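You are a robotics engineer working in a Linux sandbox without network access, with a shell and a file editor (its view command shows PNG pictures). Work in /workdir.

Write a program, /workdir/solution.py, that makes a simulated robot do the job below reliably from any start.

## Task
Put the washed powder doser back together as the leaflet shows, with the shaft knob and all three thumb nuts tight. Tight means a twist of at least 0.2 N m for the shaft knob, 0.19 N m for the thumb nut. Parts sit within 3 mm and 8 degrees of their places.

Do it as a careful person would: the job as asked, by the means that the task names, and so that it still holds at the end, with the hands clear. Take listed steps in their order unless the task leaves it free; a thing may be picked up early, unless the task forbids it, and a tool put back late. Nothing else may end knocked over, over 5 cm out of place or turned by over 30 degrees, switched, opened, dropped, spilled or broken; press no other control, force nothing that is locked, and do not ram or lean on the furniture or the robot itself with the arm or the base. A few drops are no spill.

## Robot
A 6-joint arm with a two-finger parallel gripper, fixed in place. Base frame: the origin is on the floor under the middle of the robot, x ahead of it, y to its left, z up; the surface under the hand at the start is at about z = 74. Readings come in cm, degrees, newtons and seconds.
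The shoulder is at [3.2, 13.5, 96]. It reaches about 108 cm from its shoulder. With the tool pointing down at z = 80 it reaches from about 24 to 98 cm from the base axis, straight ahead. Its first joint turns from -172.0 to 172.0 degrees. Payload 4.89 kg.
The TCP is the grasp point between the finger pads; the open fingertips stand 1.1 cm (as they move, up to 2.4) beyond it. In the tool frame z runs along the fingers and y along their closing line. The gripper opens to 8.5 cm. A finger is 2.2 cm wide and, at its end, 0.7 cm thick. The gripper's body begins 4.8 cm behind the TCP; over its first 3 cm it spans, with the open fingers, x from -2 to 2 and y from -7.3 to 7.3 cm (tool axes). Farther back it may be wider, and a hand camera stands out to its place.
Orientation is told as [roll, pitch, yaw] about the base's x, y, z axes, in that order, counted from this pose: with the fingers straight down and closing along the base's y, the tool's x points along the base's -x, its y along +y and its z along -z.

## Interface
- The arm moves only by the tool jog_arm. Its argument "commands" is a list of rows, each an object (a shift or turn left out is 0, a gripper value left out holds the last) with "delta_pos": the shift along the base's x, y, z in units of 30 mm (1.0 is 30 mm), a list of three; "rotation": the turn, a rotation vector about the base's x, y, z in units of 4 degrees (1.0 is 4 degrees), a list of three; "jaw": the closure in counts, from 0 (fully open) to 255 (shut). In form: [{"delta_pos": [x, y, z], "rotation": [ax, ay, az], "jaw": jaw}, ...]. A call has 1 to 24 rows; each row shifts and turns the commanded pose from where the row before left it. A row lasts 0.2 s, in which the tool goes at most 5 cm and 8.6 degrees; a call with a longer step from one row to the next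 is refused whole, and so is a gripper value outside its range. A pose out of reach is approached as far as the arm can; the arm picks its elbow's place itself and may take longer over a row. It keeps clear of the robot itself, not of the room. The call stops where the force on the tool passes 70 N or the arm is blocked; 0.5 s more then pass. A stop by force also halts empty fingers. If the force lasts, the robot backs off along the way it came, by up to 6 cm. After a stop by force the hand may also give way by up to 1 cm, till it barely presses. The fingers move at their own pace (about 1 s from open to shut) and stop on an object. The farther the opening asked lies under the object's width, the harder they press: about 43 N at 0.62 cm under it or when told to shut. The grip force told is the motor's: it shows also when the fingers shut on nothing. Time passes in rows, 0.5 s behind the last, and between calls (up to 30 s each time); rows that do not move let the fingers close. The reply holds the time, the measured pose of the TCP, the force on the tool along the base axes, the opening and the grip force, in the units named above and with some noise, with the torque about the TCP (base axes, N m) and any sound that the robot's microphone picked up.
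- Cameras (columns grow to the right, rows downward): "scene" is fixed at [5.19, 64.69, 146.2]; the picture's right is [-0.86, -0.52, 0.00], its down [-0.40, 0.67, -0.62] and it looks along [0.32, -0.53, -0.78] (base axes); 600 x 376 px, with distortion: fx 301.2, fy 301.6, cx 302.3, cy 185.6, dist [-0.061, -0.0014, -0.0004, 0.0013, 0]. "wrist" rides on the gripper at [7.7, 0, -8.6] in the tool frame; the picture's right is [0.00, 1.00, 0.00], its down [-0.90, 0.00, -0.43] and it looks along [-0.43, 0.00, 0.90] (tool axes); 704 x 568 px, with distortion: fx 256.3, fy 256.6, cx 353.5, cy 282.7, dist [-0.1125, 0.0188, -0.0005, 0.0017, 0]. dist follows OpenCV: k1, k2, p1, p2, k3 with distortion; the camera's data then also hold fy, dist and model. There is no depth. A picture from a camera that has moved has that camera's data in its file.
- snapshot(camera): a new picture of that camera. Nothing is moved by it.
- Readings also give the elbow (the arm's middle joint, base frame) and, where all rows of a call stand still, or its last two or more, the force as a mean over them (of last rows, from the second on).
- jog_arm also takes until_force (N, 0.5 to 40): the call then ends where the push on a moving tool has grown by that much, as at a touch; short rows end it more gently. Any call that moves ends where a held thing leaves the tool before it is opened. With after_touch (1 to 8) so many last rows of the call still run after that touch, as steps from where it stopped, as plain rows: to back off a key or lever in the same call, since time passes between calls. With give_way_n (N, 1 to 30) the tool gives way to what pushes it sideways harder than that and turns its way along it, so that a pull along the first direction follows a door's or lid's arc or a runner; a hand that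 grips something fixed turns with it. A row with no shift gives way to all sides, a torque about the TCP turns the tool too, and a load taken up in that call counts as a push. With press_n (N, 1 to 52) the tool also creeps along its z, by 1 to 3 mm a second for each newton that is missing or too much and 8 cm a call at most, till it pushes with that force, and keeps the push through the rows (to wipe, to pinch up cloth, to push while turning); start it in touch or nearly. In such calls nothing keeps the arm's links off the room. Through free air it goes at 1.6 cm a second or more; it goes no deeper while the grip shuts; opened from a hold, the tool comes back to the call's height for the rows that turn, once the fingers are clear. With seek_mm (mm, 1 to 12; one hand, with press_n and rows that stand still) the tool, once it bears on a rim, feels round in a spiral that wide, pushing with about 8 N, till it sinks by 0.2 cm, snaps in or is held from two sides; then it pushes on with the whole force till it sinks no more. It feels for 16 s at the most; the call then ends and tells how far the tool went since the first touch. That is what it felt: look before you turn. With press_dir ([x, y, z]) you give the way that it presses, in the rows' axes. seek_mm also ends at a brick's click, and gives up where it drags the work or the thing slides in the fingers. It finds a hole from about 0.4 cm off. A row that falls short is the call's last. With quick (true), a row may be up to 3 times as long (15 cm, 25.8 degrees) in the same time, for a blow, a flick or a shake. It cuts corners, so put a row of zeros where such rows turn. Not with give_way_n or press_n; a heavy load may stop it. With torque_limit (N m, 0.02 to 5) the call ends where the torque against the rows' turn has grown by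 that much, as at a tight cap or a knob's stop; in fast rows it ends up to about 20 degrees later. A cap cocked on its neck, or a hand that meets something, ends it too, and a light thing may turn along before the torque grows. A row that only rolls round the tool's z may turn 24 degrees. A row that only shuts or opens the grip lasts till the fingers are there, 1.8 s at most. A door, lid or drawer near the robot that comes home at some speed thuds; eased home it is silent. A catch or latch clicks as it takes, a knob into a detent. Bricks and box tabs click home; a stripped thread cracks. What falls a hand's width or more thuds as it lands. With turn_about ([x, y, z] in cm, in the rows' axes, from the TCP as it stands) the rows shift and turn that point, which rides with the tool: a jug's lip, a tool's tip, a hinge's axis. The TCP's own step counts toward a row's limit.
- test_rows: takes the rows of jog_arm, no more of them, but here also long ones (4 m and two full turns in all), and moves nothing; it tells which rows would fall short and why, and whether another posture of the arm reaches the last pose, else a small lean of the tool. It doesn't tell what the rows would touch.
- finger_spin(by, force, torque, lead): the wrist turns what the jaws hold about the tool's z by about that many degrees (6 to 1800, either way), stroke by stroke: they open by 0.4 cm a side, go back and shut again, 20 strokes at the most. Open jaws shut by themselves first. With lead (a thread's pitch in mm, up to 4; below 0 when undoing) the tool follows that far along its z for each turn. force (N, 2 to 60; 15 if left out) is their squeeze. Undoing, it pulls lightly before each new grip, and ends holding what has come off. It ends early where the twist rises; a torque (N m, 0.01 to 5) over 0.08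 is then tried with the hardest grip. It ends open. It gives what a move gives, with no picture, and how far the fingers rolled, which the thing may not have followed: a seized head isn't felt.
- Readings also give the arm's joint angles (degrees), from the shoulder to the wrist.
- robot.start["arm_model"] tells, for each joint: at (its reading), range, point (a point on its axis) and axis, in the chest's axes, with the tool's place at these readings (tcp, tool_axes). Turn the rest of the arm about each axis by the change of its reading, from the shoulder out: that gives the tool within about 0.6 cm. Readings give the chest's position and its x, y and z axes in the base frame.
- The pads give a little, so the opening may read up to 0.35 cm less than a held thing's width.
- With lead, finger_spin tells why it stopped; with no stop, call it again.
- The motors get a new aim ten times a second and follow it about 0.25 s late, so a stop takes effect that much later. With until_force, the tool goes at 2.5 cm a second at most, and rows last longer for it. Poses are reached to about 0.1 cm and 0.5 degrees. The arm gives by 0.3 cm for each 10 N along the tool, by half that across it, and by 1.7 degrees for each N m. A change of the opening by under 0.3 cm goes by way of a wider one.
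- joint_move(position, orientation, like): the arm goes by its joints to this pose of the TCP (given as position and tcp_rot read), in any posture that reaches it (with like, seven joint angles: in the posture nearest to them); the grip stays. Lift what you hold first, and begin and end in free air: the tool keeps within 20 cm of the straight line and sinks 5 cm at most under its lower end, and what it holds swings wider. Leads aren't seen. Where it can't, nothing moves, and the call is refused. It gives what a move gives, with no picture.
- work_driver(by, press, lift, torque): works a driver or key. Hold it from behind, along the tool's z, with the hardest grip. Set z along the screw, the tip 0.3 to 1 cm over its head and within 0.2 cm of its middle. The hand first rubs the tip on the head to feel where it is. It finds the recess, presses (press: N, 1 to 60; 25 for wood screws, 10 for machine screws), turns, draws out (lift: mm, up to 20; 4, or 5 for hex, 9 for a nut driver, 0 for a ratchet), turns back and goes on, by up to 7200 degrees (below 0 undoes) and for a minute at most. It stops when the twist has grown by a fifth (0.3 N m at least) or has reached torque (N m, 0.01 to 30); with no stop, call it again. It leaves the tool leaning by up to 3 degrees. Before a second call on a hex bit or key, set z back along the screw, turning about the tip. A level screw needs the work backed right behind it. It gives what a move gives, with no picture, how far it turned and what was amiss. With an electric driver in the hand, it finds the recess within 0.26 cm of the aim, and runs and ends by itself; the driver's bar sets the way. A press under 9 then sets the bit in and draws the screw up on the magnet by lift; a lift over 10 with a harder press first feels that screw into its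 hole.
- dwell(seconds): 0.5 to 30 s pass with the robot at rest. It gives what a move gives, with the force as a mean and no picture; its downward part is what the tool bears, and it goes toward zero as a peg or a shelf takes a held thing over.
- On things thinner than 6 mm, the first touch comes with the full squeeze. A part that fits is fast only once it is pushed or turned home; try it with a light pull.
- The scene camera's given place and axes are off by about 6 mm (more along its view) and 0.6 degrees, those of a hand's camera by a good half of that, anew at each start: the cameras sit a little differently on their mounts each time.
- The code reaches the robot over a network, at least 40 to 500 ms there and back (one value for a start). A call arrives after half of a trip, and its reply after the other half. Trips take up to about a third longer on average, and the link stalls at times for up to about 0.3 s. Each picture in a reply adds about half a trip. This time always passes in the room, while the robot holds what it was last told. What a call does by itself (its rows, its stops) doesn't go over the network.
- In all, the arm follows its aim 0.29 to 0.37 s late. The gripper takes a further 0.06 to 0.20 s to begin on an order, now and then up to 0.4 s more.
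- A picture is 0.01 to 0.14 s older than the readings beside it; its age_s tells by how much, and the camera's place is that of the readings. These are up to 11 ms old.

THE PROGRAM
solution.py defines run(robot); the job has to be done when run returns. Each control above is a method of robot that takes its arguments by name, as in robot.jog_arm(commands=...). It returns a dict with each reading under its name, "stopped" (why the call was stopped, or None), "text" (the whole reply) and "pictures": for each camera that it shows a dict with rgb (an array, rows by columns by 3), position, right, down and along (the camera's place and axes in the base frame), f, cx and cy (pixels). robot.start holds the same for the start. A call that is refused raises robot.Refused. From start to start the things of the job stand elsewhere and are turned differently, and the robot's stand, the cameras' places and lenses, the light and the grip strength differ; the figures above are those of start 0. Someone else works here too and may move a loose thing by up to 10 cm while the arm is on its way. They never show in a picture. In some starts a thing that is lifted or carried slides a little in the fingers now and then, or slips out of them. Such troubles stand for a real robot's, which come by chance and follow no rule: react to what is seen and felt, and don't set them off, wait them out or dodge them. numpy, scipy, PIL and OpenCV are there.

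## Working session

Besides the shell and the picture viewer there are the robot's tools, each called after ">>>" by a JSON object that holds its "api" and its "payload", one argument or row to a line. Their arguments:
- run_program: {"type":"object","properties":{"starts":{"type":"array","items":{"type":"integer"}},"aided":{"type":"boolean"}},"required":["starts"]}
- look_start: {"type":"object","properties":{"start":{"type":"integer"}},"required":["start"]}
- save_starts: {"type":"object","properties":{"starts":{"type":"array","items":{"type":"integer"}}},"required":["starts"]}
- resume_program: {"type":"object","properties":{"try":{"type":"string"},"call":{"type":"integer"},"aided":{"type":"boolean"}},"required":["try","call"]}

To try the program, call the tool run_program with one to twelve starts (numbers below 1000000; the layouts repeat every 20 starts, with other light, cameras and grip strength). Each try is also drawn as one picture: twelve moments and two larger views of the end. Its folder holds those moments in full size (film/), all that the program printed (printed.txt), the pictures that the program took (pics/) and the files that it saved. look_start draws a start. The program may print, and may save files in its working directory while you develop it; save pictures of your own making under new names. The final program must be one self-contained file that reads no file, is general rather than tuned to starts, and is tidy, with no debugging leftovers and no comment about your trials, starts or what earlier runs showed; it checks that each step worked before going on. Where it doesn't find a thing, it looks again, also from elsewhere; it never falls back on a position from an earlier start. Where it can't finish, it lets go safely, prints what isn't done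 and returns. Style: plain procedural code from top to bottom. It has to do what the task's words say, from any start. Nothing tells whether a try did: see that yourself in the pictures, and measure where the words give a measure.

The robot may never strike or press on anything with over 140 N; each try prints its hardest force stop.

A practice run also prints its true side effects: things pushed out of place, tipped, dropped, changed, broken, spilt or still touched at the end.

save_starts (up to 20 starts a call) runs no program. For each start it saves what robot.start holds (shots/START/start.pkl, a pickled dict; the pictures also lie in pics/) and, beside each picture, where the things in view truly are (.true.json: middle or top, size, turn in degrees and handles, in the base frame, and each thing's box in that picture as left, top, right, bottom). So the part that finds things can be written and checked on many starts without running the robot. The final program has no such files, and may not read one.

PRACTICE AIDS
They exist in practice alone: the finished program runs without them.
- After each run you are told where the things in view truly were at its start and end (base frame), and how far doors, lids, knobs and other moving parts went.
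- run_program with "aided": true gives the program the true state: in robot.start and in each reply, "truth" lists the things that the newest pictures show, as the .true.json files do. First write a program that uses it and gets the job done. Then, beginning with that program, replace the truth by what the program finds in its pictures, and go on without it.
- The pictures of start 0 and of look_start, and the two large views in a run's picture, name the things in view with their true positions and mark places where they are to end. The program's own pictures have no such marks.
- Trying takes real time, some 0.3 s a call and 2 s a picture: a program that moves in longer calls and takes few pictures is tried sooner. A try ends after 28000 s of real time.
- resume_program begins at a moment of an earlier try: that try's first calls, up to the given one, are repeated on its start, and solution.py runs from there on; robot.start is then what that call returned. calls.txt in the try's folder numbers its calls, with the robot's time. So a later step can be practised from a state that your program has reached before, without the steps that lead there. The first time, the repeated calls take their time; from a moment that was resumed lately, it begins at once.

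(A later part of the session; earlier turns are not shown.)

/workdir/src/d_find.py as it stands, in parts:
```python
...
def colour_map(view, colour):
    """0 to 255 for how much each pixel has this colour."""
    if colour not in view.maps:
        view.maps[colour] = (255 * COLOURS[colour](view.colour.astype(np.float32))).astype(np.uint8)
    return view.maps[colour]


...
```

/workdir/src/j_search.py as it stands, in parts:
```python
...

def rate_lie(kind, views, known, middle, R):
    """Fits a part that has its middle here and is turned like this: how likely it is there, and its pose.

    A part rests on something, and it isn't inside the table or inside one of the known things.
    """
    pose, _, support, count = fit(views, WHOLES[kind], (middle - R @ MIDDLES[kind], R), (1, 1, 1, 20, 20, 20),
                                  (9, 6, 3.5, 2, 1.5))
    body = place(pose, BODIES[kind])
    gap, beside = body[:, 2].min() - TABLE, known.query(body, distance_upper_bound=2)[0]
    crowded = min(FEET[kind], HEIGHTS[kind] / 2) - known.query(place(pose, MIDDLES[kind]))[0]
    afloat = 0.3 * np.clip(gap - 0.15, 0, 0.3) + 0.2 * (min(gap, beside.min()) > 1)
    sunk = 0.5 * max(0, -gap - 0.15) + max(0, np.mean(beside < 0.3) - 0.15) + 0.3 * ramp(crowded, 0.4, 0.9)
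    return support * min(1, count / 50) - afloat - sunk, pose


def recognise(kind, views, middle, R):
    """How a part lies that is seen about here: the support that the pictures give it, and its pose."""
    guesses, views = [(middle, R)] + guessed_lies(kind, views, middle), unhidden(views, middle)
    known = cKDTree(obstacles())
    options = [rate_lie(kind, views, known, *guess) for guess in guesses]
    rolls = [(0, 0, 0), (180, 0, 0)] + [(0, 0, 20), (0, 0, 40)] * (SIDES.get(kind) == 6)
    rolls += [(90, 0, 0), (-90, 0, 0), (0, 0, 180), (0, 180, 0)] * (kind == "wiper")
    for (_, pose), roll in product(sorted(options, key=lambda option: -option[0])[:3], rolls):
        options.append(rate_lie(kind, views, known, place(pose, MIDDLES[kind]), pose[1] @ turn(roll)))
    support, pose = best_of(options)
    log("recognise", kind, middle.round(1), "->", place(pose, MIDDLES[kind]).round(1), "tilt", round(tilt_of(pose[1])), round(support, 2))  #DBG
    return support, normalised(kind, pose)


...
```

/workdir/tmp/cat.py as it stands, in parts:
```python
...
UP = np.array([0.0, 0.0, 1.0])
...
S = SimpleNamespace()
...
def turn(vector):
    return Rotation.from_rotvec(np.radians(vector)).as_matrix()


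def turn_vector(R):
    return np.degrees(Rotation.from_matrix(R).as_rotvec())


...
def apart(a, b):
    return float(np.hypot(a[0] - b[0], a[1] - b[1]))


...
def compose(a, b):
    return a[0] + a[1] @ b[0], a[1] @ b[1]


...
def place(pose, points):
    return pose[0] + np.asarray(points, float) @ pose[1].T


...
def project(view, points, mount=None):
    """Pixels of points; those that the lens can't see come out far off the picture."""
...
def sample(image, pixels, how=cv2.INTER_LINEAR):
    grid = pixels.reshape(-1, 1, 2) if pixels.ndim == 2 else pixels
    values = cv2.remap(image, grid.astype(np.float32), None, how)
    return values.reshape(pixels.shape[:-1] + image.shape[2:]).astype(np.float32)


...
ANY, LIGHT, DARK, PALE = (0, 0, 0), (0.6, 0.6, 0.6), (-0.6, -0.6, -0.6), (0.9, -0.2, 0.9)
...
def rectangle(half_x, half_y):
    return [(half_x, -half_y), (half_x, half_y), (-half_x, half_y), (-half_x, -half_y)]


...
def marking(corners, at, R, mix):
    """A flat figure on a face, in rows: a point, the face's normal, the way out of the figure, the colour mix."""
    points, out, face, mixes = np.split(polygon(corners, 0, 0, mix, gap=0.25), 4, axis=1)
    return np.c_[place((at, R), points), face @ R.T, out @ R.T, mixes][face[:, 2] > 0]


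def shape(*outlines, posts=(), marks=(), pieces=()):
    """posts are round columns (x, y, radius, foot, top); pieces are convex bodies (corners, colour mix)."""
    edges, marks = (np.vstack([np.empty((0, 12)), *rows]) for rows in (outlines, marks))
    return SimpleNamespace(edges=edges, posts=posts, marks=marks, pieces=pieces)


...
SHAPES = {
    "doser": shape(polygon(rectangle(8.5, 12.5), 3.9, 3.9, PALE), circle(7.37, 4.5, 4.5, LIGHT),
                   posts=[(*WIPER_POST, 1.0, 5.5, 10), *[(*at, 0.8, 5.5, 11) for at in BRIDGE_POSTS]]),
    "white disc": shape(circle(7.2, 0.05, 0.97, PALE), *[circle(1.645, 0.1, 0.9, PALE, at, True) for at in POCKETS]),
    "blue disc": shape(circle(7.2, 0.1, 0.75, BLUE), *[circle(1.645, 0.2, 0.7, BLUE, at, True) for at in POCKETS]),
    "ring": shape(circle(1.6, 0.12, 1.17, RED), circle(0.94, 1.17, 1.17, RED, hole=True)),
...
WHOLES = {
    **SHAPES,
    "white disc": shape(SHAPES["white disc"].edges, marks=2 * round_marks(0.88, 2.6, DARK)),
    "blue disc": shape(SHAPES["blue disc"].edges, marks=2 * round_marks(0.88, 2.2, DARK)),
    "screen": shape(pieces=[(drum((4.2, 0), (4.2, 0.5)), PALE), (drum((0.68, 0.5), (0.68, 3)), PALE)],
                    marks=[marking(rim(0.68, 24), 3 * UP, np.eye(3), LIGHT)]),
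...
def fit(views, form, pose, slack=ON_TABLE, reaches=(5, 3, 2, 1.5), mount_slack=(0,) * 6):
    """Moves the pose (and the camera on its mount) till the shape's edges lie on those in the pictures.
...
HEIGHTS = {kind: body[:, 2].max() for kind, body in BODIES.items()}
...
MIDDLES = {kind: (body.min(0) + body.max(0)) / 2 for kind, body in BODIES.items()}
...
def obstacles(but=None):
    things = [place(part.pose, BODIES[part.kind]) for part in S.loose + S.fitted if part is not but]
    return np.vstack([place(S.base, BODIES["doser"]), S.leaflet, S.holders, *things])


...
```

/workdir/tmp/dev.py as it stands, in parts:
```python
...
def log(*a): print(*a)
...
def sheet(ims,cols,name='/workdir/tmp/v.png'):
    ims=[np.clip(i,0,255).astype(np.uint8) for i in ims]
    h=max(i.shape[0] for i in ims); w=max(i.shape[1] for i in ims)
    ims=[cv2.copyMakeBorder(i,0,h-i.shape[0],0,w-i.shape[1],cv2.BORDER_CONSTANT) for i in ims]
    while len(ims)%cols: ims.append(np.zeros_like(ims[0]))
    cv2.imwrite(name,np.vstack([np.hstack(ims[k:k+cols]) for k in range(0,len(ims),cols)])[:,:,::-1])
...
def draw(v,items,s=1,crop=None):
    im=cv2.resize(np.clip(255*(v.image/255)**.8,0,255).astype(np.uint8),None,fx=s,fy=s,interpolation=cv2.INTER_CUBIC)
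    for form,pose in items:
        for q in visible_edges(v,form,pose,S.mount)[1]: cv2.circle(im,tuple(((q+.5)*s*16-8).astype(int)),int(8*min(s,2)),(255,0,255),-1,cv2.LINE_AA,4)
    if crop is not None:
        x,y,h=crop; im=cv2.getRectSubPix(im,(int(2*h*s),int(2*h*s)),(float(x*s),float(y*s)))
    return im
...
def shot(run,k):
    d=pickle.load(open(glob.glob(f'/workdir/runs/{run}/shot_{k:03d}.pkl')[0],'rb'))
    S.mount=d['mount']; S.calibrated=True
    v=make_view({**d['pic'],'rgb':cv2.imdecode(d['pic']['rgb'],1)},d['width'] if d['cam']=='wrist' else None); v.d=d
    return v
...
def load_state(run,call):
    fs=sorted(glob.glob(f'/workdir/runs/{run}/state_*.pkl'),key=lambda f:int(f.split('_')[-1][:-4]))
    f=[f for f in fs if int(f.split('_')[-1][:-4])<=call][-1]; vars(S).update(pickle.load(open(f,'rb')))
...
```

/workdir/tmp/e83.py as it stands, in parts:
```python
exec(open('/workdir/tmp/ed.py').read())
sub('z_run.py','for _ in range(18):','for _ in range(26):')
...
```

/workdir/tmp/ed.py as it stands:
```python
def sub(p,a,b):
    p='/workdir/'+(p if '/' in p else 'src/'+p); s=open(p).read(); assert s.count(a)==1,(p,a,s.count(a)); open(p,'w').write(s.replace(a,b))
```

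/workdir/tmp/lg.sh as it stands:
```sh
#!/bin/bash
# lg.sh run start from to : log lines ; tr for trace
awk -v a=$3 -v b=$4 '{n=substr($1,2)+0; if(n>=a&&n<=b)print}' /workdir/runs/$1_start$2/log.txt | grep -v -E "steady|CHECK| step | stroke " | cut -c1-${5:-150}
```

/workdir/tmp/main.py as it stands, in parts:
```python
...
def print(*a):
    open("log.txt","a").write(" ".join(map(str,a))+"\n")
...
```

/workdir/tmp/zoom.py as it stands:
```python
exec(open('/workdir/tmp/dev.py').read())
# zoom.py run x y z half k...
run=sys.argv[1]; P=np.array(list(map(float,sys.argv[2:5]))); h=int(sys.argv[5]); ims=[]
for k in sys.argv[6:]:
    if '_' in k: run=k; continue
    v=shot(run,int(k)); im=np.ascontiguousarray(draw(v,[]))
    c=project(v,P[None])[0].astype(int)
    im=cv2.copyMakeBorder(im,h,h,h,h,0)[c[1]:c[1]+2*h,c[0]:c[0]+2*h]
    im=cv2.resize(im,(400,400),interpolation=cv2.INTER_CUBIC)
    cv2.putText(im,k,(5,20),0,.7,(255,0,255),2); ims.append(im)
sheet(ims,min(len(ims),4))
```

```bash
cd /workdir; for d in runs/036*; do echo -n "$(basename $d) contacts $(grep -c 'leant\|was blocked' $d/trace.txt) cracks $(grep -ci 'crack' $d/trace.txt) grip $(grep -m1 ' shut ' $d/log.txt | awk '{print $6}') : "; grep screwed $d/log.txt | awk '{printf "%s %s/%s  ",$5,$6,$7}'; echo; done; grep "detour\|laid\|prospect" runs/036_start3008/log.txt | cut -c1-120; grep -o "sound[^|]*\|heard[^|]*" runs/036*/trace.txt | sed 's/[0-9.]\+ s//' | cut -d: -f2- | cut -c1-60 | sort | uniq -c | sort -rn | head
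```

```text
036_start3000 contacts 0 cracks 0 grip 33.1 : knob 0.35/2169  nut 0.455/2196  nut 0.305/2172  nut 0.3/2177  
036_start3001 contacts 0 cracks 0 grip 23.4 : knob 0.41/2169  nut 0.38/2219  nut 0.28/2175  nut 0.27/2172  
036_start3002 contacts 0 cracks 0 grip 29.1 : knob 0.34/2225  nut 0.385/2213  nut 0.295/2171  nut 0.295/2180  
036_start3003 contacts 0 cracks 0 grip 23.1 : knob 0.32/2170  nut 0.295/2185  nut 0.255/2173  nut 0.25/2182  
036_start3004 contacts 0 cracks 0 grip 32.5 : knob 0.331/2168  nut 0.46/2211  nut 0.305/2176  nut 0.305/2176  
036_start3005 contacts 0 cracks 0 grip 21.7 : knob 0.305/2172  nut 0.291/2228  nut 0.25/2171  nut 0.28/2093  
036_start3006 contacts 0 cracks 0 grip 25.2 : knob 0.39/2172  nut 0.3/2233  nut 0.235/2158  nut 0.235/2164  
036_start3007 contacts 0 cracks 0 grip 20.9 : knob 0.355/2167  nut 0.285/2438  nut 0.22/2174  nut 0.245/2212  
036_start3008 contacts 0 cracks 0 grip 34.7 : knob 0.306/2168  nut 0.43/2211  nut 0.305/2178  nut 0.3/2177  
036_start3009 contacts 0 cracks 0 grip 41.9 : knob 0.445/2168  nut 0.56/2182  nut 0.381/2168  nut 0.29/2170  
036_start3010 contacts 0 cracks 0 grip 40.8 : knob 0.37/2168  nut 0.425/2222  nut 0.36/2175  nut 0.33/2172  
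036_start3011 contacts 0 cracks 0 grip 27.7 : knob 0.315/2166  nut 0.36/2176  nut 0.295/2177  nut 0.31/2178  
[29 t46 p14] prospect bridge 1.19 -inf
[29 t46 p14] prospect wiper -inf 0.2
[177 t312 p54] prospect bridge 1.19 -inf
[177 t312 p54] prospect wiper -inf 0.37
[196 t353 p59] laid wiper [54.3 -5.7 78.4] tilt 90 [0.07 0.03 0.32] 1.29
[204 t372 p62] prospect bridge 1.19 -inf
[272 t531 p71] detour 1.19
[291 t573 p76] laid wiper [53.9 -5.9 75.1] tilt 14 [ 0.14 -0.11 -0.02] 2.21
[299 t593 p79] detour 0.68
[317 t636 p84] laid wiper [53.7 -5.6 78.4] tilt 90 [0.11 0.07 0.02] 2.18
[325 t654 p87] detour 1.06
[343 t698 p92] laid wiper [53.9 -5.9 75.1] tilt 14 [ 0.11 -0.06  0.03] 2.2
[351 t718 p95] detour 0.18
[370 t763 p100] laid wiper [53.7 -5.6 78.4] tilt 90 [-0.12  0.04 -0.01] 2.2
[378 t781 p103] detour 0.74
[396 t825 p108] laid wiper [53.9 -5.9 75.1] tilt 14 [0.04 0.02 0.05] 2.17
[404 t845 p111] detour 0.03
[422 t886 p116] laid wiper [54.  -6.  75.2] tilt 180 [-0.   -0.02  0.08] 2.24
[430 t906 p119] detour 0.8
[448 t949 p124] laid wiper [53.7 -5.8 78.4] tilt 90 [ 0.1   0.01 -0.01] 2.2
[456 t967 p127] detour 0.98
[475 t1012 p132] laid wiper [54.  -6.1 75.1] tilt 14 [0.15 0.09 0.  ] 2.18
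[483 t1032 p135] detour 0.8
[502 t1078 p140] laid wiper [54.2 -5.8 78.4] tilt 90 [-0.09  0.17 -0.  ] 2.19
[511 t1099 p143] detour 1.22
[529 t1141 p148] laid wiper [53.9 -5.9 75.1] tilt 14 [0.12 0.12 0.07] 2.2
      6 heard: thud 
```

```bash
cd /workdir && bash tmp/lg.sh 036 3008 177 560 150 | grep -v "remeasure\|down\|\] grip\|plan\|detour\|blue\|knob\|in hand\|lowered\|touch\|turn\|square\|prospect" | sed 's/  */ /g' | cut -c1-120; python3 tmp/zoom.py 036_start3008 54 -5.9 75 110 76 77 79 92 93 95 109 111 133 135 149 151
```

```text
[177 t312 p54] stack [0.05 0.03 4.6 ] 0.93 0.53
[177 t312 p54] seated [ 0.03 -0.02 -0.09] [ 0. 0. -0.] 0.69
[177 t312 p54] take wiper [ 33.6 -45. 75.4] tilt 88 grip [-2.44 1.75 0.66] 1.28 lean 32
[191 t339 p58] shut 1.29 34.9 [0.04 0.18 0.2 ] [-0.1 0.4 1.7]
[196 t353 p59] laid wiper [54.3 -5.7 78.4] tilt 90 [0.07 0.03 0.32] 1.29
[204 t372 p62] recognise wiper [54.3 -5.7 78.4] -> [53.9 -6.6 78.4] tilt 90 0.91
[214 t394 p64] shut 3.18 34.6 [ 0.02 -0.02 0.03] [-0.2 -0.1 0.9]
[224 t413 p67] seated [0.03 0.02 0.07] [0. 0. 0.16] 0.73
[233 t426 p69] shut 3.3 34.6 [-0.01 -0.1 0.09] [-0.7 -1. -0.3]
[272 t531 p71] take wiper [53.9 -6.6 78.4] tilt 90 grip [0.1 0. 1.41] 2.2 lean 42
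[287 t562 p75] shut 2.21 34.8 [ 0.1 -0.03 -0.03] [ 0.1 -0.4 -0.6]
[291 t573 p76] laid wiper [53.9 -5.9 75.1] tilt 14 [ 0.14 -0.11 -0.02] 2.21
[299 t593 p79] recognise wiper [53.9 -5.9 75.1] -> [54.6 -6.2 75.2] tilt 180 0.84
[299 t593 p79] take wiper [54.6 -6.2 75.2] tilt 180 grip [-3.28 0. -1.25] 2.2 lean 56
[313 t626 p83] shut 2.18 34.6 [ 0.03 0.12 -0.02] [ 1.1 0.1 -0.1]
[317 t636 p84] laid wiper [53.7 -5.6 78.4] tilt 90 [0.11 0.07 0.02] 2.18
[325 t654 p87] recognise wiper [53.7 -5.6 78.4] -> [54.9 -6.2 78.3] tilt 90 0.97
[325 t654 p87] take wiper [54.9 -6.2 78.3] tilt 90 grip [-1.5 0. 1.86] 2.2 lean 42
[339 t688 p91] shut 2.2 34.6 [ 0.09 0. -0.12] [ 0.4 -0.6 0.3]
[343 t698 p92] laid wiper [53.9 -5.9 75.1] tilt 14 [ 0.11 -0.06 0.03] 2.2
[351 t718 p95] recognise wiper [53.9 -5.9 75.1] -> [54.5 -6.2 75.2] tilt 180 0.87
[351 t718 p95] take wiper [54.5 -6.2 75.2] tilt 180 grip [-3.28 0.01 -1.25] 2.21 lean 56
[366 t752 p99] shut 2.2 34.5 [-0.12 0.11 -0.03] [-0.8 -0.7 0. ]
[370 t763 p100] laid wiper [53.7 -5.6 78.4] tilt 90 [-0.12 0.04 -0.01] 2.2
[378 t781 p103] recognise wiper [53.7 -5.6 78.4] -> [54.6 -6.2 78.3] tilt 90 0.87
[378 t781 p103] take wiper [54.6 -6.2 78.3] tilt 90 grip [0.1 0. 1.41] 2.2 lean 42
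[392 t814 p107] shut 2.17 35.3 [-0.03 0.03 0.01] [0.2 0. 0.1]
[396 t825 p108] laid wiper [53.9 -5.9 75.1] tilt 14 [0.04 0.02 0.05] 2.17
[404 t845 p111] recognise wiper [53.9 -5.9 75.1] -> [54. -5.9 75.2] tilt 180 0.85
[404 t845 p111] take wiper [54. -5.9 75.2] tilt 180 grip [-2.7 -0. -1.57] 2.25 lean 0
[418 t877 p115] shut 2.24 34.7 [-0.06 0.01 0.04] [-0.7 0.6 1. ]
[422 t886 p116] laid wiper [54. -6. 75.2] tilt 180 [-0. -0.02 0.08] 2.24
[430 t906 p119] recognise wiper [54. -6. 75.2] -> [54. -6.1 75.2] tilt 180 0.86
[430 t906 p119] take wiper [54. -6.1 75.2] tilt 180 grip [-3.38 -0. -1.49] 2.2 lean 35
[444 t938 p123] shut 2.2 34.9 [ 0.06 -0. -0.03] [-0.1 -0.2 0. ]
[448 t949 p124] laid wiper [53.7 -5.8 78.4] tilt 90 [ 0.1 0.01 -0.01] 2.2
[456 t967 p127] recognise wiper [53.7 -5.8 78.4] -> [54.3 -6.8 78.3] tilt 90 0.79
[456 t967 p127] take wiper [54.3 -6.8 78.3] tilt 90 grip [ 0.82 -0. 1.94] 2.2 lean 56
[470 t999 p131] shut 2.18 34.8 [ 0.07 0.09 -0.02] [-0.1 0.4 -0.3]
[475 t1012 p132] laid wiper [54. -6.1 75.1] tilt 14 [0.15 0.09 0. ] 2.18
[483 t1032 p135] recognise wiper [54. -6.1 75.1] -> [53.9 -5.9 75.2] tilt 179 0.8
[483 t1032 p135] take wiper [53.9 -5.9 75.2] tilt 179 grip [-2.69 -0.03 -1.54] 2.22 lean 35
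[498 t1067 p139] shut 2.19 34.8 [-0.1 0.12 0.06] [0.1 0.1 1.1]
[502 t1078 p140] laid wiper [54.2 -5.8 78.4] tilt 90 [-0.09 0.17 -0. ] 2.19
[511 t1099 p143] recognise wiper [54.2 -5.8 78.4] -> [54. -5.6 78.3] tilt 90 0.87
[511 t1099 p143] take wiper [54. -5.6 78.3] tilt 90 grip [0.1 0. 1.41] 2.2 lean 42
[525 t1130 p147] shut 2.2 35.2 [0.08 0.16 0.11] [ 0.3 -0.5 0. ]
[529 t1141 p148] laid wiper [53.9 -5.9 75.1] tilt 14 [0.12 0.12 0.07] 2.2
[537 t1162 p151] recognise wiper [53.9 -5.9 75.1] -> [54.1 -5.6 75. ] tilt 13 0.97
[537 t1162 p151] take wiper [54.1 -5.6 75. ] tilt 13 grip [0. 0. 2.66] 2.2 lean 13
[551 t1193 p155] shut 2.21 34.6 [ 0.16 0.01 -0.11] [ 0. -0.2 -0.5]
[555 t1200 p157] put wiper 0 0.5 [ 50.88 -26.82 87.13]
[560 t1209 p158] seated [ 0.01 0.02 -0.06] [ 0. 0. -0.49] 0.84
[560 t1209 p158] take nut [71.9 4.7 74. ] tilt 0 grip [ 0. -0. 2.85] 2.4 lean 0
```

View /workdir/tmp/v.png

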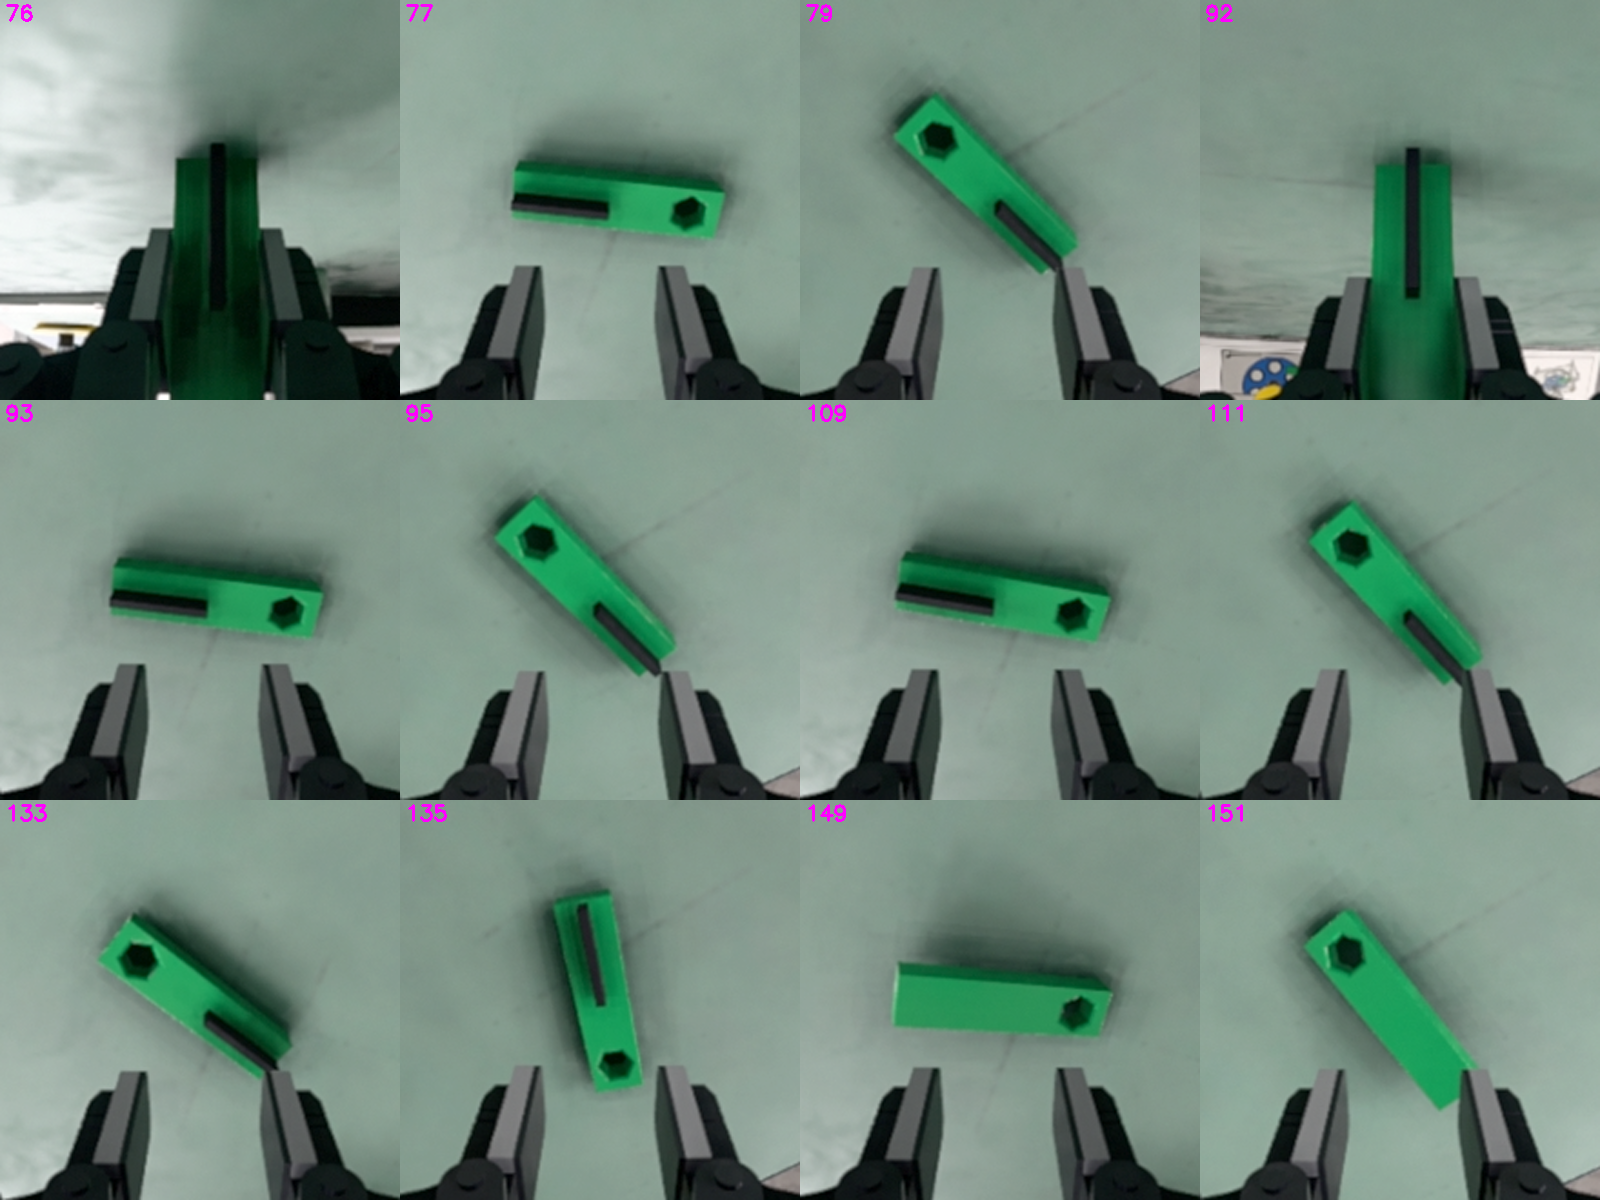

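```bash
cd /workdir && grep -c "laid wiper" runs/0[23]*/log.txt | grep -v ":0" | tr '\n' ' '; echo; for f in runs/02[7-9]*/log.txt runs/03[3-6]*/log.txt; do n=$(grep -c " laid " $f); [ $n -gt 3 ] && echo "$f $(grep ' laid ' $f | awk '{print $5}' | uniq -c | tr -s ' \n' ' ') hitches $(grep -c HITCH $f)"; done; cat > tmp/t_end.py <<'E'
exec(open('/workdir/tmp/dev.py').read())
import re
def cases():
    for f in sorted(glob.glob('/workdir/runs/0[23]*/log.txt')):
        run=f.split('/')[-2]
        if int(run[:3])<25: continue
        for l in open(f):
            m=re.match(r'\[(\d+) t\d+ p(\d+)\] recognise wiper \[(.*?)\] -> \[(.*?)\] tilt (\d+) (.*)',l)
            if m and float(m.group(4).split()[2])>78 and 80<int(m.group(5))<100 and float(m.group(6))>.6 and float(m.group(4).split()[2])<79: yield run,int(m.group(1)),int(m.group(2)),np.array(m.group(3).split(),float),np.array(m.group(4).split(),float)
if __name__=='__main__':
  ims=[]
  for run,call,p,a,b in cases():
    try: load_state(run,call); nxt=shot(run,p+1)
    except Exception as e: print(run,e); continue
    views=[shot(run,k) for k in (p-2,p-1,p)]
    pose=[q for k,q in nxt.d['loose'] if k=='wiper'][0]
    flip=compose(pose,(1.2*UP,turn([180,0,0])))
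    r=[fit(views,WHOLES['wiper'],q,(1,1,1,20,20,20),(9,6,3.5,2,1.5)) for q in (pose,flip)]
    wrong=apart(a,b)>.7
    print(run,p,'shift',round(apart(a,b),1),'true',round(r[wrong][2],2),r[wrong][3],'flipped',round(r[1-wrong][2],2),r[1-wrong][3])
    if run=='036_start3008' and p in(87,143):
        for v in views: ims.append(draw(v,[(WHOLES['wiper'],r[wrong][0])],4,(*project(v,b[None])[0],50)))
  sheet(ims,3)
E
python3 tmp/t_end.py
```

```text
runs/021_start19/log.txt:16 runs/022_start14/log.txt:2 runs/022_start2/log.txt:1 runs/027_start108/log.txt:3 runs/029_start1208/log.txt:7 runs/032_start4/log.txt:2 runs/033_start2018/log.txt:1 runs/036_start3008/log.txt:11 
runs/027_start102/log.txt  1 bridge 1 nut 1 sleeve 1 knob  hitches 3
runs/027_start108/log.txt  2 sleeve 3 wiper  hitches 4
runs/029_start1202/log.txt  1 nut 2 sleeve 1 knob  hitches 3
runs/029_start1208/log.txt  7 wiper  hitches 3
runs/035_start2012/log.txt  1 nut 5 sleeve  hitches 5
runs/035_start2014/log.txt  5 sleeve  hitches 5
runs/035_start2015/log.txt  4 sleeve  hitches 6
runs/036_start3002/log.txt  1 bridge 1 nut 1 sleeve 1 knob  hitches 2
runs/036_start3008/log.txt  11 wiper  hitches 0
027_start108 157 shift 0.3 true 0.79 275 flipped 0.79 275
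029_start1208 105 shift 0.1 true 0.88 265 flipped 0.86 266
029_start1208 140 shift 0.1 true 0.94 264 flipped 0.94 264
032_start4 55 shift 0.2 true 0.91 276 flipped 0.92 276
036_start3008 62 shift 1.0 true 0.9 260 flipped 0.89 260
036_start3008 87 shift 1.3 true 0.96 276 flipped 0.95 276
036_start3008 103 shift 1.1 true 0.86 276 flipped 0.85 276
036_start3008 127 shift 1.2 true 0.78 276 flipped 0.78 276
036_start3008 143 shift 0.3 true 0.84 276 flipped 0.86 276
```

View /workdir/tmp/v.png

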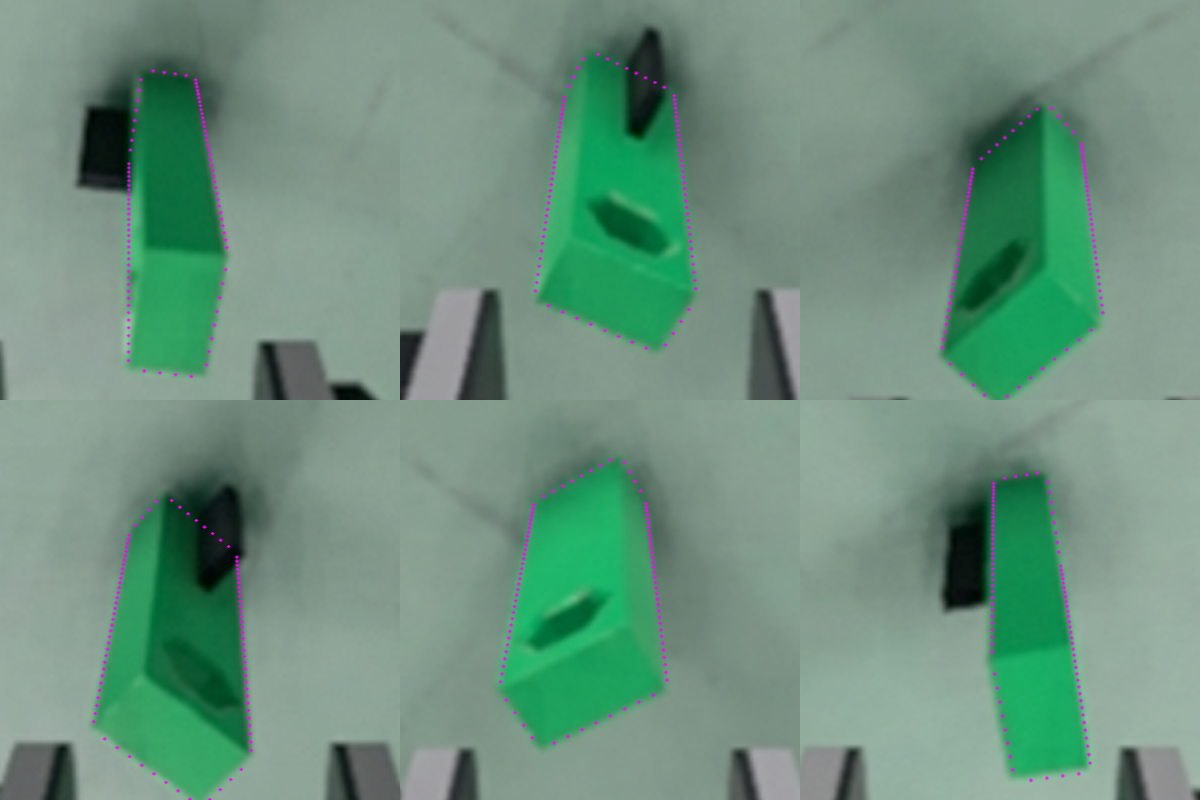

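```bash
cd /workdir && cat > tmp/t_end2.py <<'E'
import sys
__name__='x'; exec(open('/workdir/tmp/t_end.py').read())
W=SHAPES['wiper']
end=marking(rectangle(0.6,0.15),(0.4,0,-0.6),turn([0,-90,0]),DARK); print(end[:,:9].round(2)[[0,3,6]],len(end))
F={n:shape(W.edges,marks=[W.marks]+[end]*n) for n in (1,2,3)}
for run,call,p,a,b in cases():
    load_state(run,call); nxt=shot(run,p+1); views=[shot(run,k) for k in (p-2,p-1,p)]
    pose=[q for k,q in nxt.d['loose'] if k=='wiper'][0]; flip=compose(pose,(1.2*UP,turn([180,0,0])))
    if apart(a,b)>.7: pose,flip=flip,pose
    ends=[compose(q,(0*UP,turn([0,0,180]))) for q in (pose,flip)]
    print(run,p,*['| '+' '.join(f"{fit(views,f,q,(1,1,1,20,20,20),(9,6,3.5,2,1.5))[2]:.2f}" for q in (pose,flip,*ends)) for f in (W,*F.values())])
E
python3 tmp/t_end2.py
```

```text
[[ 0.4  -0.05  0.   -1.    0.    0.    0.    0.    1.  ]
 [ 0.4   0.15 -0.48 -1.    0.    0.    0.    1.    0.  ]
 [ 0.4   0.05 -1.2  -1.    0.    0.   -0.    0.   -1.  ]] 12
027_start108 157 | 0.79 0.79 0.79 0.79 | 0.76 0.73 0.79 0.79 | 0.72 0.66 0.79 0.79 | 0.71 0.59 0.79 0.79
029_start1208 105 | 0.88 0.86 0.88 0.86 | 0.81 0.77 0.88 0.86 | 0.76 0.69 0.88 0.86 | 0.71 0.62 0.88 0.86
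029_start1208 140 | 0.94 0.94 0.94 0.94 | 0.87 0.81 0.94 0.94 | 0.81 0.73 0.94 0.94 | 0.77 0.65 0.94 0.94
032_start4 55 | 0.91 0.92 0.91 0.92 | 0.84 0.81 0.91 0.92 | 0.78 0.74 0.91 0.92 | 0.74 0.68 0.91 0.92
036_start3008 62 | 0.90 0.89 0.90 0.89 | 0.81 0.77 0.90 0.89 | 0.74 0.70 0.90 0.89 | 0.67 0.66 0.90 0.89
036_start3008 87 | 0.96 0.95 0.96 0.95 | 0.89 0.86 0.96 0.95 | 0.82 0.79 0.96 0.95 | 0.78 0.73 0.96 0.95
036_start3008 103 | 0.86 0.85 0.86 0.85 | 0.85 0.77 0.86 0.85 | 0.75 0.71 0.86 0.85 | 0.71 0.66 0.86 0.85
036_start3008 127 | 0.78 0.78 0.78 0.78 | 0.74 0.70 0.78 0.78 | 0.70 0.65 0.78 0.78 | 0.66 0.59 0.78 0.78
036_start3008 143 | 0.84 0.86 0.84 0.86 | 0.80 0.75 0.84 0.86 | 0.79 0.68 0.84 0.86 | 0.74 0.63 0.84 0.86
```

```bash
cd /workdir && grep -n -A22 "^def colour_map" src/*.py | cut -d- -f3- | cut -c1-130; grep -n -B1 -A3 '"holder"' src/b_pic.py src/d_find.py | head -30 | cut -c1-150; grep -n "blade\|fin\b" src/*.py | cut -c1-150
```

```text
src/d_find.py:81:def colour_map(view, colour):
    """0 to 255 for how much each pixel has this colour."""
    if colour not in view.maps:
        view.maps[colour] = (255 * COLOURS[colour](view.colour.astype(np.float32))).astype(np.uint8)
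    return view.maps[colour]


def fused(views, grid, z, colour):
    """How much each cell of the level z has this colour, over all views, and where any of them shows it."""
    coarse = grid[0, 0] + 8 * (grid[:len(grid) // 8 + 2, :len(grid) // 8 + 2] - grid[0, 0])
    points = np.dstack([coarse, np.full(coarse.shape[:2], z)])
    total = weight = 0
    for view in views:
        nearness = (30 / np.linalg.norm(points - view.origin, axis=-1)) ** 3
        fine = cv2.warpAffine(np.dstack([project(view, points), nearness]).astype(np.float32),
                              8.0 * np.eye(2, 3), grid.shape[:2])
        share = sees(view, fine[..., :2]) * fine[..., 2]
        total, weight = total + sample(colour_map(view, colour), fine[..., :2]) * share, weight + share
    return total / np.maximum(255 * weight, 1e-6), weight > 0


def peaks_of(score, grid, least, spacing, most=12):
    score, found = score.copy(), []
src/d_find.py-28-
src/d_find.py:29:COLOURS = {"table": table_colour, "pale": pale_colour, "black": black_colour, "holder": holder_colour,
src/d_find.py-30-           "plain": plain_colour, "line": bright_line, "blue": hue_band(195, 235, 0.25),
src/d_find.py-31-           "red": hue_band(-20, 20, 0.45), "yellow": hue_band(28, 84, 0.3), "green": hue_band(122, 160, 0.5)}
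src/d_find.py-32-
```

```bash
cd /workdir && sed -n 1,27p src/d_find.py; cat > tmp/t_end2.py <<'E'
import sys
__name__='x'; exec(open('/workdir/tmp/t_end.py').read())
B=np.linspace((0.8,0,-0.7),(3.6,0,-0.7),6)
for run,call,p,a,b in cases():
    load_state(run,call); nxt=shot(run,p+1); views=[shot(run,k) for k in (p-2,p-1,p)]
    pose=[q for k,q in nxt.d['loose'] if k=='wiper'][0]; flip=compose(pose,(1.2*UP,turn([180,0,0])))
    if apart(a,b)>.7: pose,flip=flip,pose
    ends=[compose(q,(0*UP,turn([0,0,180]))) for q in (pose,flip)]
    print(run,p,*['| '+' '.join(f"{np.mean([sample(colour_map(v,c),project(v,place(q,B))) for v in views])/255:.2f}" for q in (pose,flip,*ends)) for c in ('black','holder')])
E
python3 tmp/t_end2.py
```

```text
# ---------------------------------------------------------------- finding the parts

def hue_band(low, high, least):
    def measure(colour):
        hue, saturation, value = np.moveaxis(cv2.cvtColor(colour, cv2.COLOR_RGB2HSV), -1, 0)
        inside = np.abs(wrap(hue - (low + high) / 2)) < (high - low) / 2
        return inside * ramp(saturation, least - 0.1, least + 0.1) * ramp(value, 30, 50)
    return measure


def black_colour(colour):
    return ramp(colour.max(-1), 55, 35)


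def holder_colour(colour):
    return ramp(colour.max(-1), 110, 90) * ramp(greenness(colour), 0.045, 0.025)


def plain_colour(colour):
    high, low = colour.max(-1), colour.min(-1)
    return ramp(greenness(colour), 0.058, 0.04) * ramp((high - low) / (high + 30), 0.45, 0.3)


def bright_line(colour):
    light = np.log(colour[..., 0] + colour[..., 2] + 30)
    return ramp(light - cv2.GaussianBlur(light, (0, 0), 2.5), 0, 0.15)

027_start108 157 | 0.67 0.00 0.00 0.00 | 0.08 0.00 0.00 0.00
029_start1208 105 | 0.67 0.00 0.00 0.00 | 0.13 0.00 0.00 0.00
029_start1208 140 | 0.67 0.24 0.00 0.00 | 0.00 0.00 0.00 0.00
032_start4 55 | 0.67 0.25 0.00 0.00 | 0.00 0.00 0.00 0.00
036_start3008 62 | 0.34 0.00 0.05 0.00 | 0.00 0.00 0.00 0.00
036_start3008 87 | 0.67 0.12 0.00 0.00 | 0.00 0.00 0.00 0.00
036_start3008 103 | 0.67 0.10 0.00 0.00 | 0.00 0.00 0.00 0.00
036_start3008 127 | 0.73 0.00 0.00 0.00 | 0.03 0.00 0.00 0.00
036_start3008 143 | 0.67 0.00 0.00 0.00 | 0.00 0.00 0.00 0.00
```

```bash
cd /workdir && python3 - <<'E'
exec(open('tmp/ed.py').read())
sub('j_search.py','''def rate_lie(kind, views, known, middle, R):''','''def blade_seen(views, pose):
    """How much of the wiper's black blade the views show where it would be in this pose."""
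    blade = place(pose, np.linspace((0.8, 0, -0.7), (3.6, 0, -0.7), 6))
    return sum(sample(colour_map(view, "black"), project(view, blade)).mean() / 255 / len(views) for view in views)


def rate_lie(kind, views, known, middle, R):''')
sub('j_search.py','''    return support * min(1, count / 50) - afloat - sunk, pose
''','''    if kind == "wiper" and abs(pose[1][2, 0]) > 0.7:
        support -= 0.25 * (0.6 - blade_seen(views, pose))
    return support * min(1, count / 50) - afloat - sunk, pose
''')
sub('j_search.py','''    A part rests on something, and it isn't inside the table or inside one of the known things.
''','''    A part rests on something, and it isn't inside the table or inside one of the known things.
    The outline of a wiper on end doesn't tell which way round it stands; its blade does.
''')
E
cat > tmp/t_end3.py <<'E'
import sys
__name__='x'; exec(open('/workdir/tmp/t_end.py').read())
def log(*a): pass
for run,call,p,a,b in cases():
    load_state(run,call); nxt=shot(run,p+1); views=[shot(run,k) for k in (p-2,p-1,p)]
    S.loose=[SimpleNamespace(kind=k,pose=q) for k,q in views[0].d['loose']]; S.held=None
    pose=[q for k,q in nxt.d['loose'] if k=='wiper'][0]; flip=compose(pose,(1.2*UP,turn([180,0,0])))
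    if apart(a,b)>.7: pose,flip=flip,pose
    out=[]
    for g in (pose,flip):
        s,q=recognise('wiper',views,place(g,MIDDLES['wiper']),g[1]); out.append((round(s,2),round(np.linalg.norm(turn_vector(q[1]@pose[1].T)))))
    print(run,p,out)
E
python3 tmp/t_end3.py | sed 's/np.float64//g'
```

```text
027_start108 157 [((0.84), 0), ((0.84), 0)]
029_start1208 105 [((0.91), 0), ((0.9), 0)]
029_start1208 140 [((0.97), 0), ((0.96), 0)]
032_start4 55 [((0.94), 0), ((0.94), 0)]
036_start3008 62 [((0.84), 0), ((0.85), 0)]
036_start3008 87 [((0.98), 0), ((0.98), 0)]
036_start3008 103 [((0.88), 0), ((0.9), 1)]
036_start3008 127 [((0.82), 0), ((0.64), 180)]
036_start3008 143 [((0.88), 0), ((0.86), 0)]
```

```bash
cd /workdir && python3 - <<'E'
exec(open('tmp/ed.py').read())
sub('j_search.py','''        options.append(rate_lie(kind, views, known, place(pose, MIDDLES[kind]), pose[1] @ turn(roll)))
''','''        rolled = place(pose, axis + turn(roll) @ (MIDDLES[kind] - axis))
        options.append(rate_lie(kind, views, known, rolled, pose[1] @ turn(roll)))
''')
sub('j_search.py','''    known = cKDTree(obstacles())
    options = [rate_lie''','''    known, axis = cKDTree(obstacles()), HEIGHTS[kind] / 2 * UP
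    options = [rate_lie''')
E
python3 tmp/t_end3.py | sed 's/np.float64//g'; cat > tmp/t_wip.py <<'E'
exec(open('/workdir/tmp/dev.py').read())
import re
def log(*a): pass
print({k:(MIDDLES[k]-HEIGHTS[k]/2*UP).round(2).tolist() for k in MIDDLES if np.abs(MIDDLES[k]-HEIGHTS[k]/2*UP).max()>.02})
for f in sorted(glob.glob('/workdir/runs/0[23]*/log.txt')):
    run=f.split('/')[-2]
    if int(run[:3])<25: continue
    L=[l for l in open(f) if 'steady' not in l]
    for l,n in zip(L,L[1:]):
        m=re.match(r'\[(\d+) t\d+ p(\d+)\] recognise wiper \[(.*?)\] -> \[(.*?)\] tilt (\d+) (.*)',l)
        if not m or float(m.group(6))<.55 or 'recognise' in n or 78<float(m.group(4).split()[2])<79: continue
        call,p=int(m.group(1)),int(m.group(2))
        try: load_state(run,call); nxt=shot(run,p+1); pose=[q for k,q in nxt.d['loose'] if k=='wiper'][0]
        except Exception as e: continue
        views=[shot(run,k) for k in (p-2,p-1,p)]
        S.loose=[SimpleNamespace(kind=k,pose=q) for k,q in views[0].d['loose']]; S.held=None
        s,q=recognise('wiper',views,np.array(m.group(3).split(),float),np.eye(3))
        print(run[:3],run[9:],p,m.group(5),m.group(6),'->',f"{s:.2f}",round(np.linalg.norm(turn_vector(q[1]@pose[1].T))),end=' | ')
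E
python3 tmp/t_wip.py
```

```text
027_start108 157 [((0.84), 0), ((0.84), 0)]
029_start1208 105 [((0.91), 0), ((0.91), 0)]
029_start1208 140 [((0.97), 0), ((0.96), 0)]
032_start4 55 [((0.94), 0), ((0.93), 0)]
036_start3008 62 [((0.84), 0), ((0.85), 0)]
036_start3008 87 [((0.98), 0), ((0.98), 0)]
036_start3008 103 [((0.88), 0), ((0.9), 1)]
036_start3008 127 [((0.82), 0), ((0.81), 0)]
036_start3008 143 [((0.88), 0), ((0.86), 0)]
{'wiper': [0.0, 0.0, -0.6]}
027 108 25 0 0.65 -> 0.65 0 | 027 108 141 180 0.63 -> 0.64 179 | 027 108 149 180 0.81 -> 0.81 0 | 027 108 165 13 0.94 -> 0.94 0 | 028 112 26 13 0.86 -> 0.84 2 | 029 1208 81 48 0.73 -> 0.74 0 | 029 1208 89 89 0.68 -> 0.68 0 | 029 1208 97 85 0.65 -> 0.66 0 | 029 1208 113 13 0.85 -> 0.84 0 | 029 1208 124 90 0.73 -> 0.71 0 | 029 1208 132 90 0.75 -> 0.74 0 | 029 1208 148 13 0.88 -> 0.89 0 | 032 0 25 13 0.87 -> 0.88 0 | 032 4 25 47 0.74 -> 0.75 0 | 032 4 36 180 0.81 -> 0.82 0 | 032 4 47 179 0.87 -> 0.87 0 | 032 4 63 13 0.77 -> 0.78 0 | 033 2015 100 1 0.75 -> 0.77 0 | 033 2018 79 13 0.95 -> 0.95 0 | 036 3008 79 180 0.84 -> 0.83 0 | 036 3008 95 180 0.87 -> 0.87 0 | 036 3008 111 180 0.85 -> 0.86 0 | 036 3008 119 180 0.86 -> 0.86 0 | 036 3008 135 179 0.8 -> 0.80 0 | 036 3008 151 13 0.97 -> 0.97 0 | 
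```

```bash
cd /workdir && cat > tmp/t_w2.py <<'E'
exec(open('/workdir/tmp/dev.py').read())
import re
run='027_start108'; p=141
l=[l for l in open(f'/workdir/runs/{run}/log.txt') if f' p{p}] recognise' in l][-1]; print(l)
m=re.match(r'\[(\d+) t\d+ p(\d+)\] recognise wiper \[(.*?)\] -> \[(.*?)\] tilt (\d+) (.*)',l)
load_state(run,int(m.group(1))); nxt=shot(run,p+1); pose=[q for k,q in nxt.d['loose'] if k=='wiper'][0]
views=[shot(run,k) for k in (p-2,p-1,p)]
S.loose=[SimpleNamespace(kind=k,pose=q) for k,q in views[0].d['loose']]; S.held=None
s,q=recognise('wiper',views,np.array(m.group(3).split(),float),np.eye(3))
print(blade_seen(views,pose),blade_seen(views,q))
sheet([draw(v,[(WHOLES['wiper'],r)],2.5,(*project(v,pose[0][None])[0],70)) for r in (pose,q) for v in views],3)
E
python3 tmp/t_w2.py
```

```text
[462 t1277 p141] recognise wiper [ 52.6 -39.1  83.3] -> [ 52.6 -39.1  84.5] tilt 180 0.63

recognise wiper [ 52.6 -39.1  83.3] -> [ 52.5 -39.1  83.3] tilt 1 0.64
1.0 0.39477125
```

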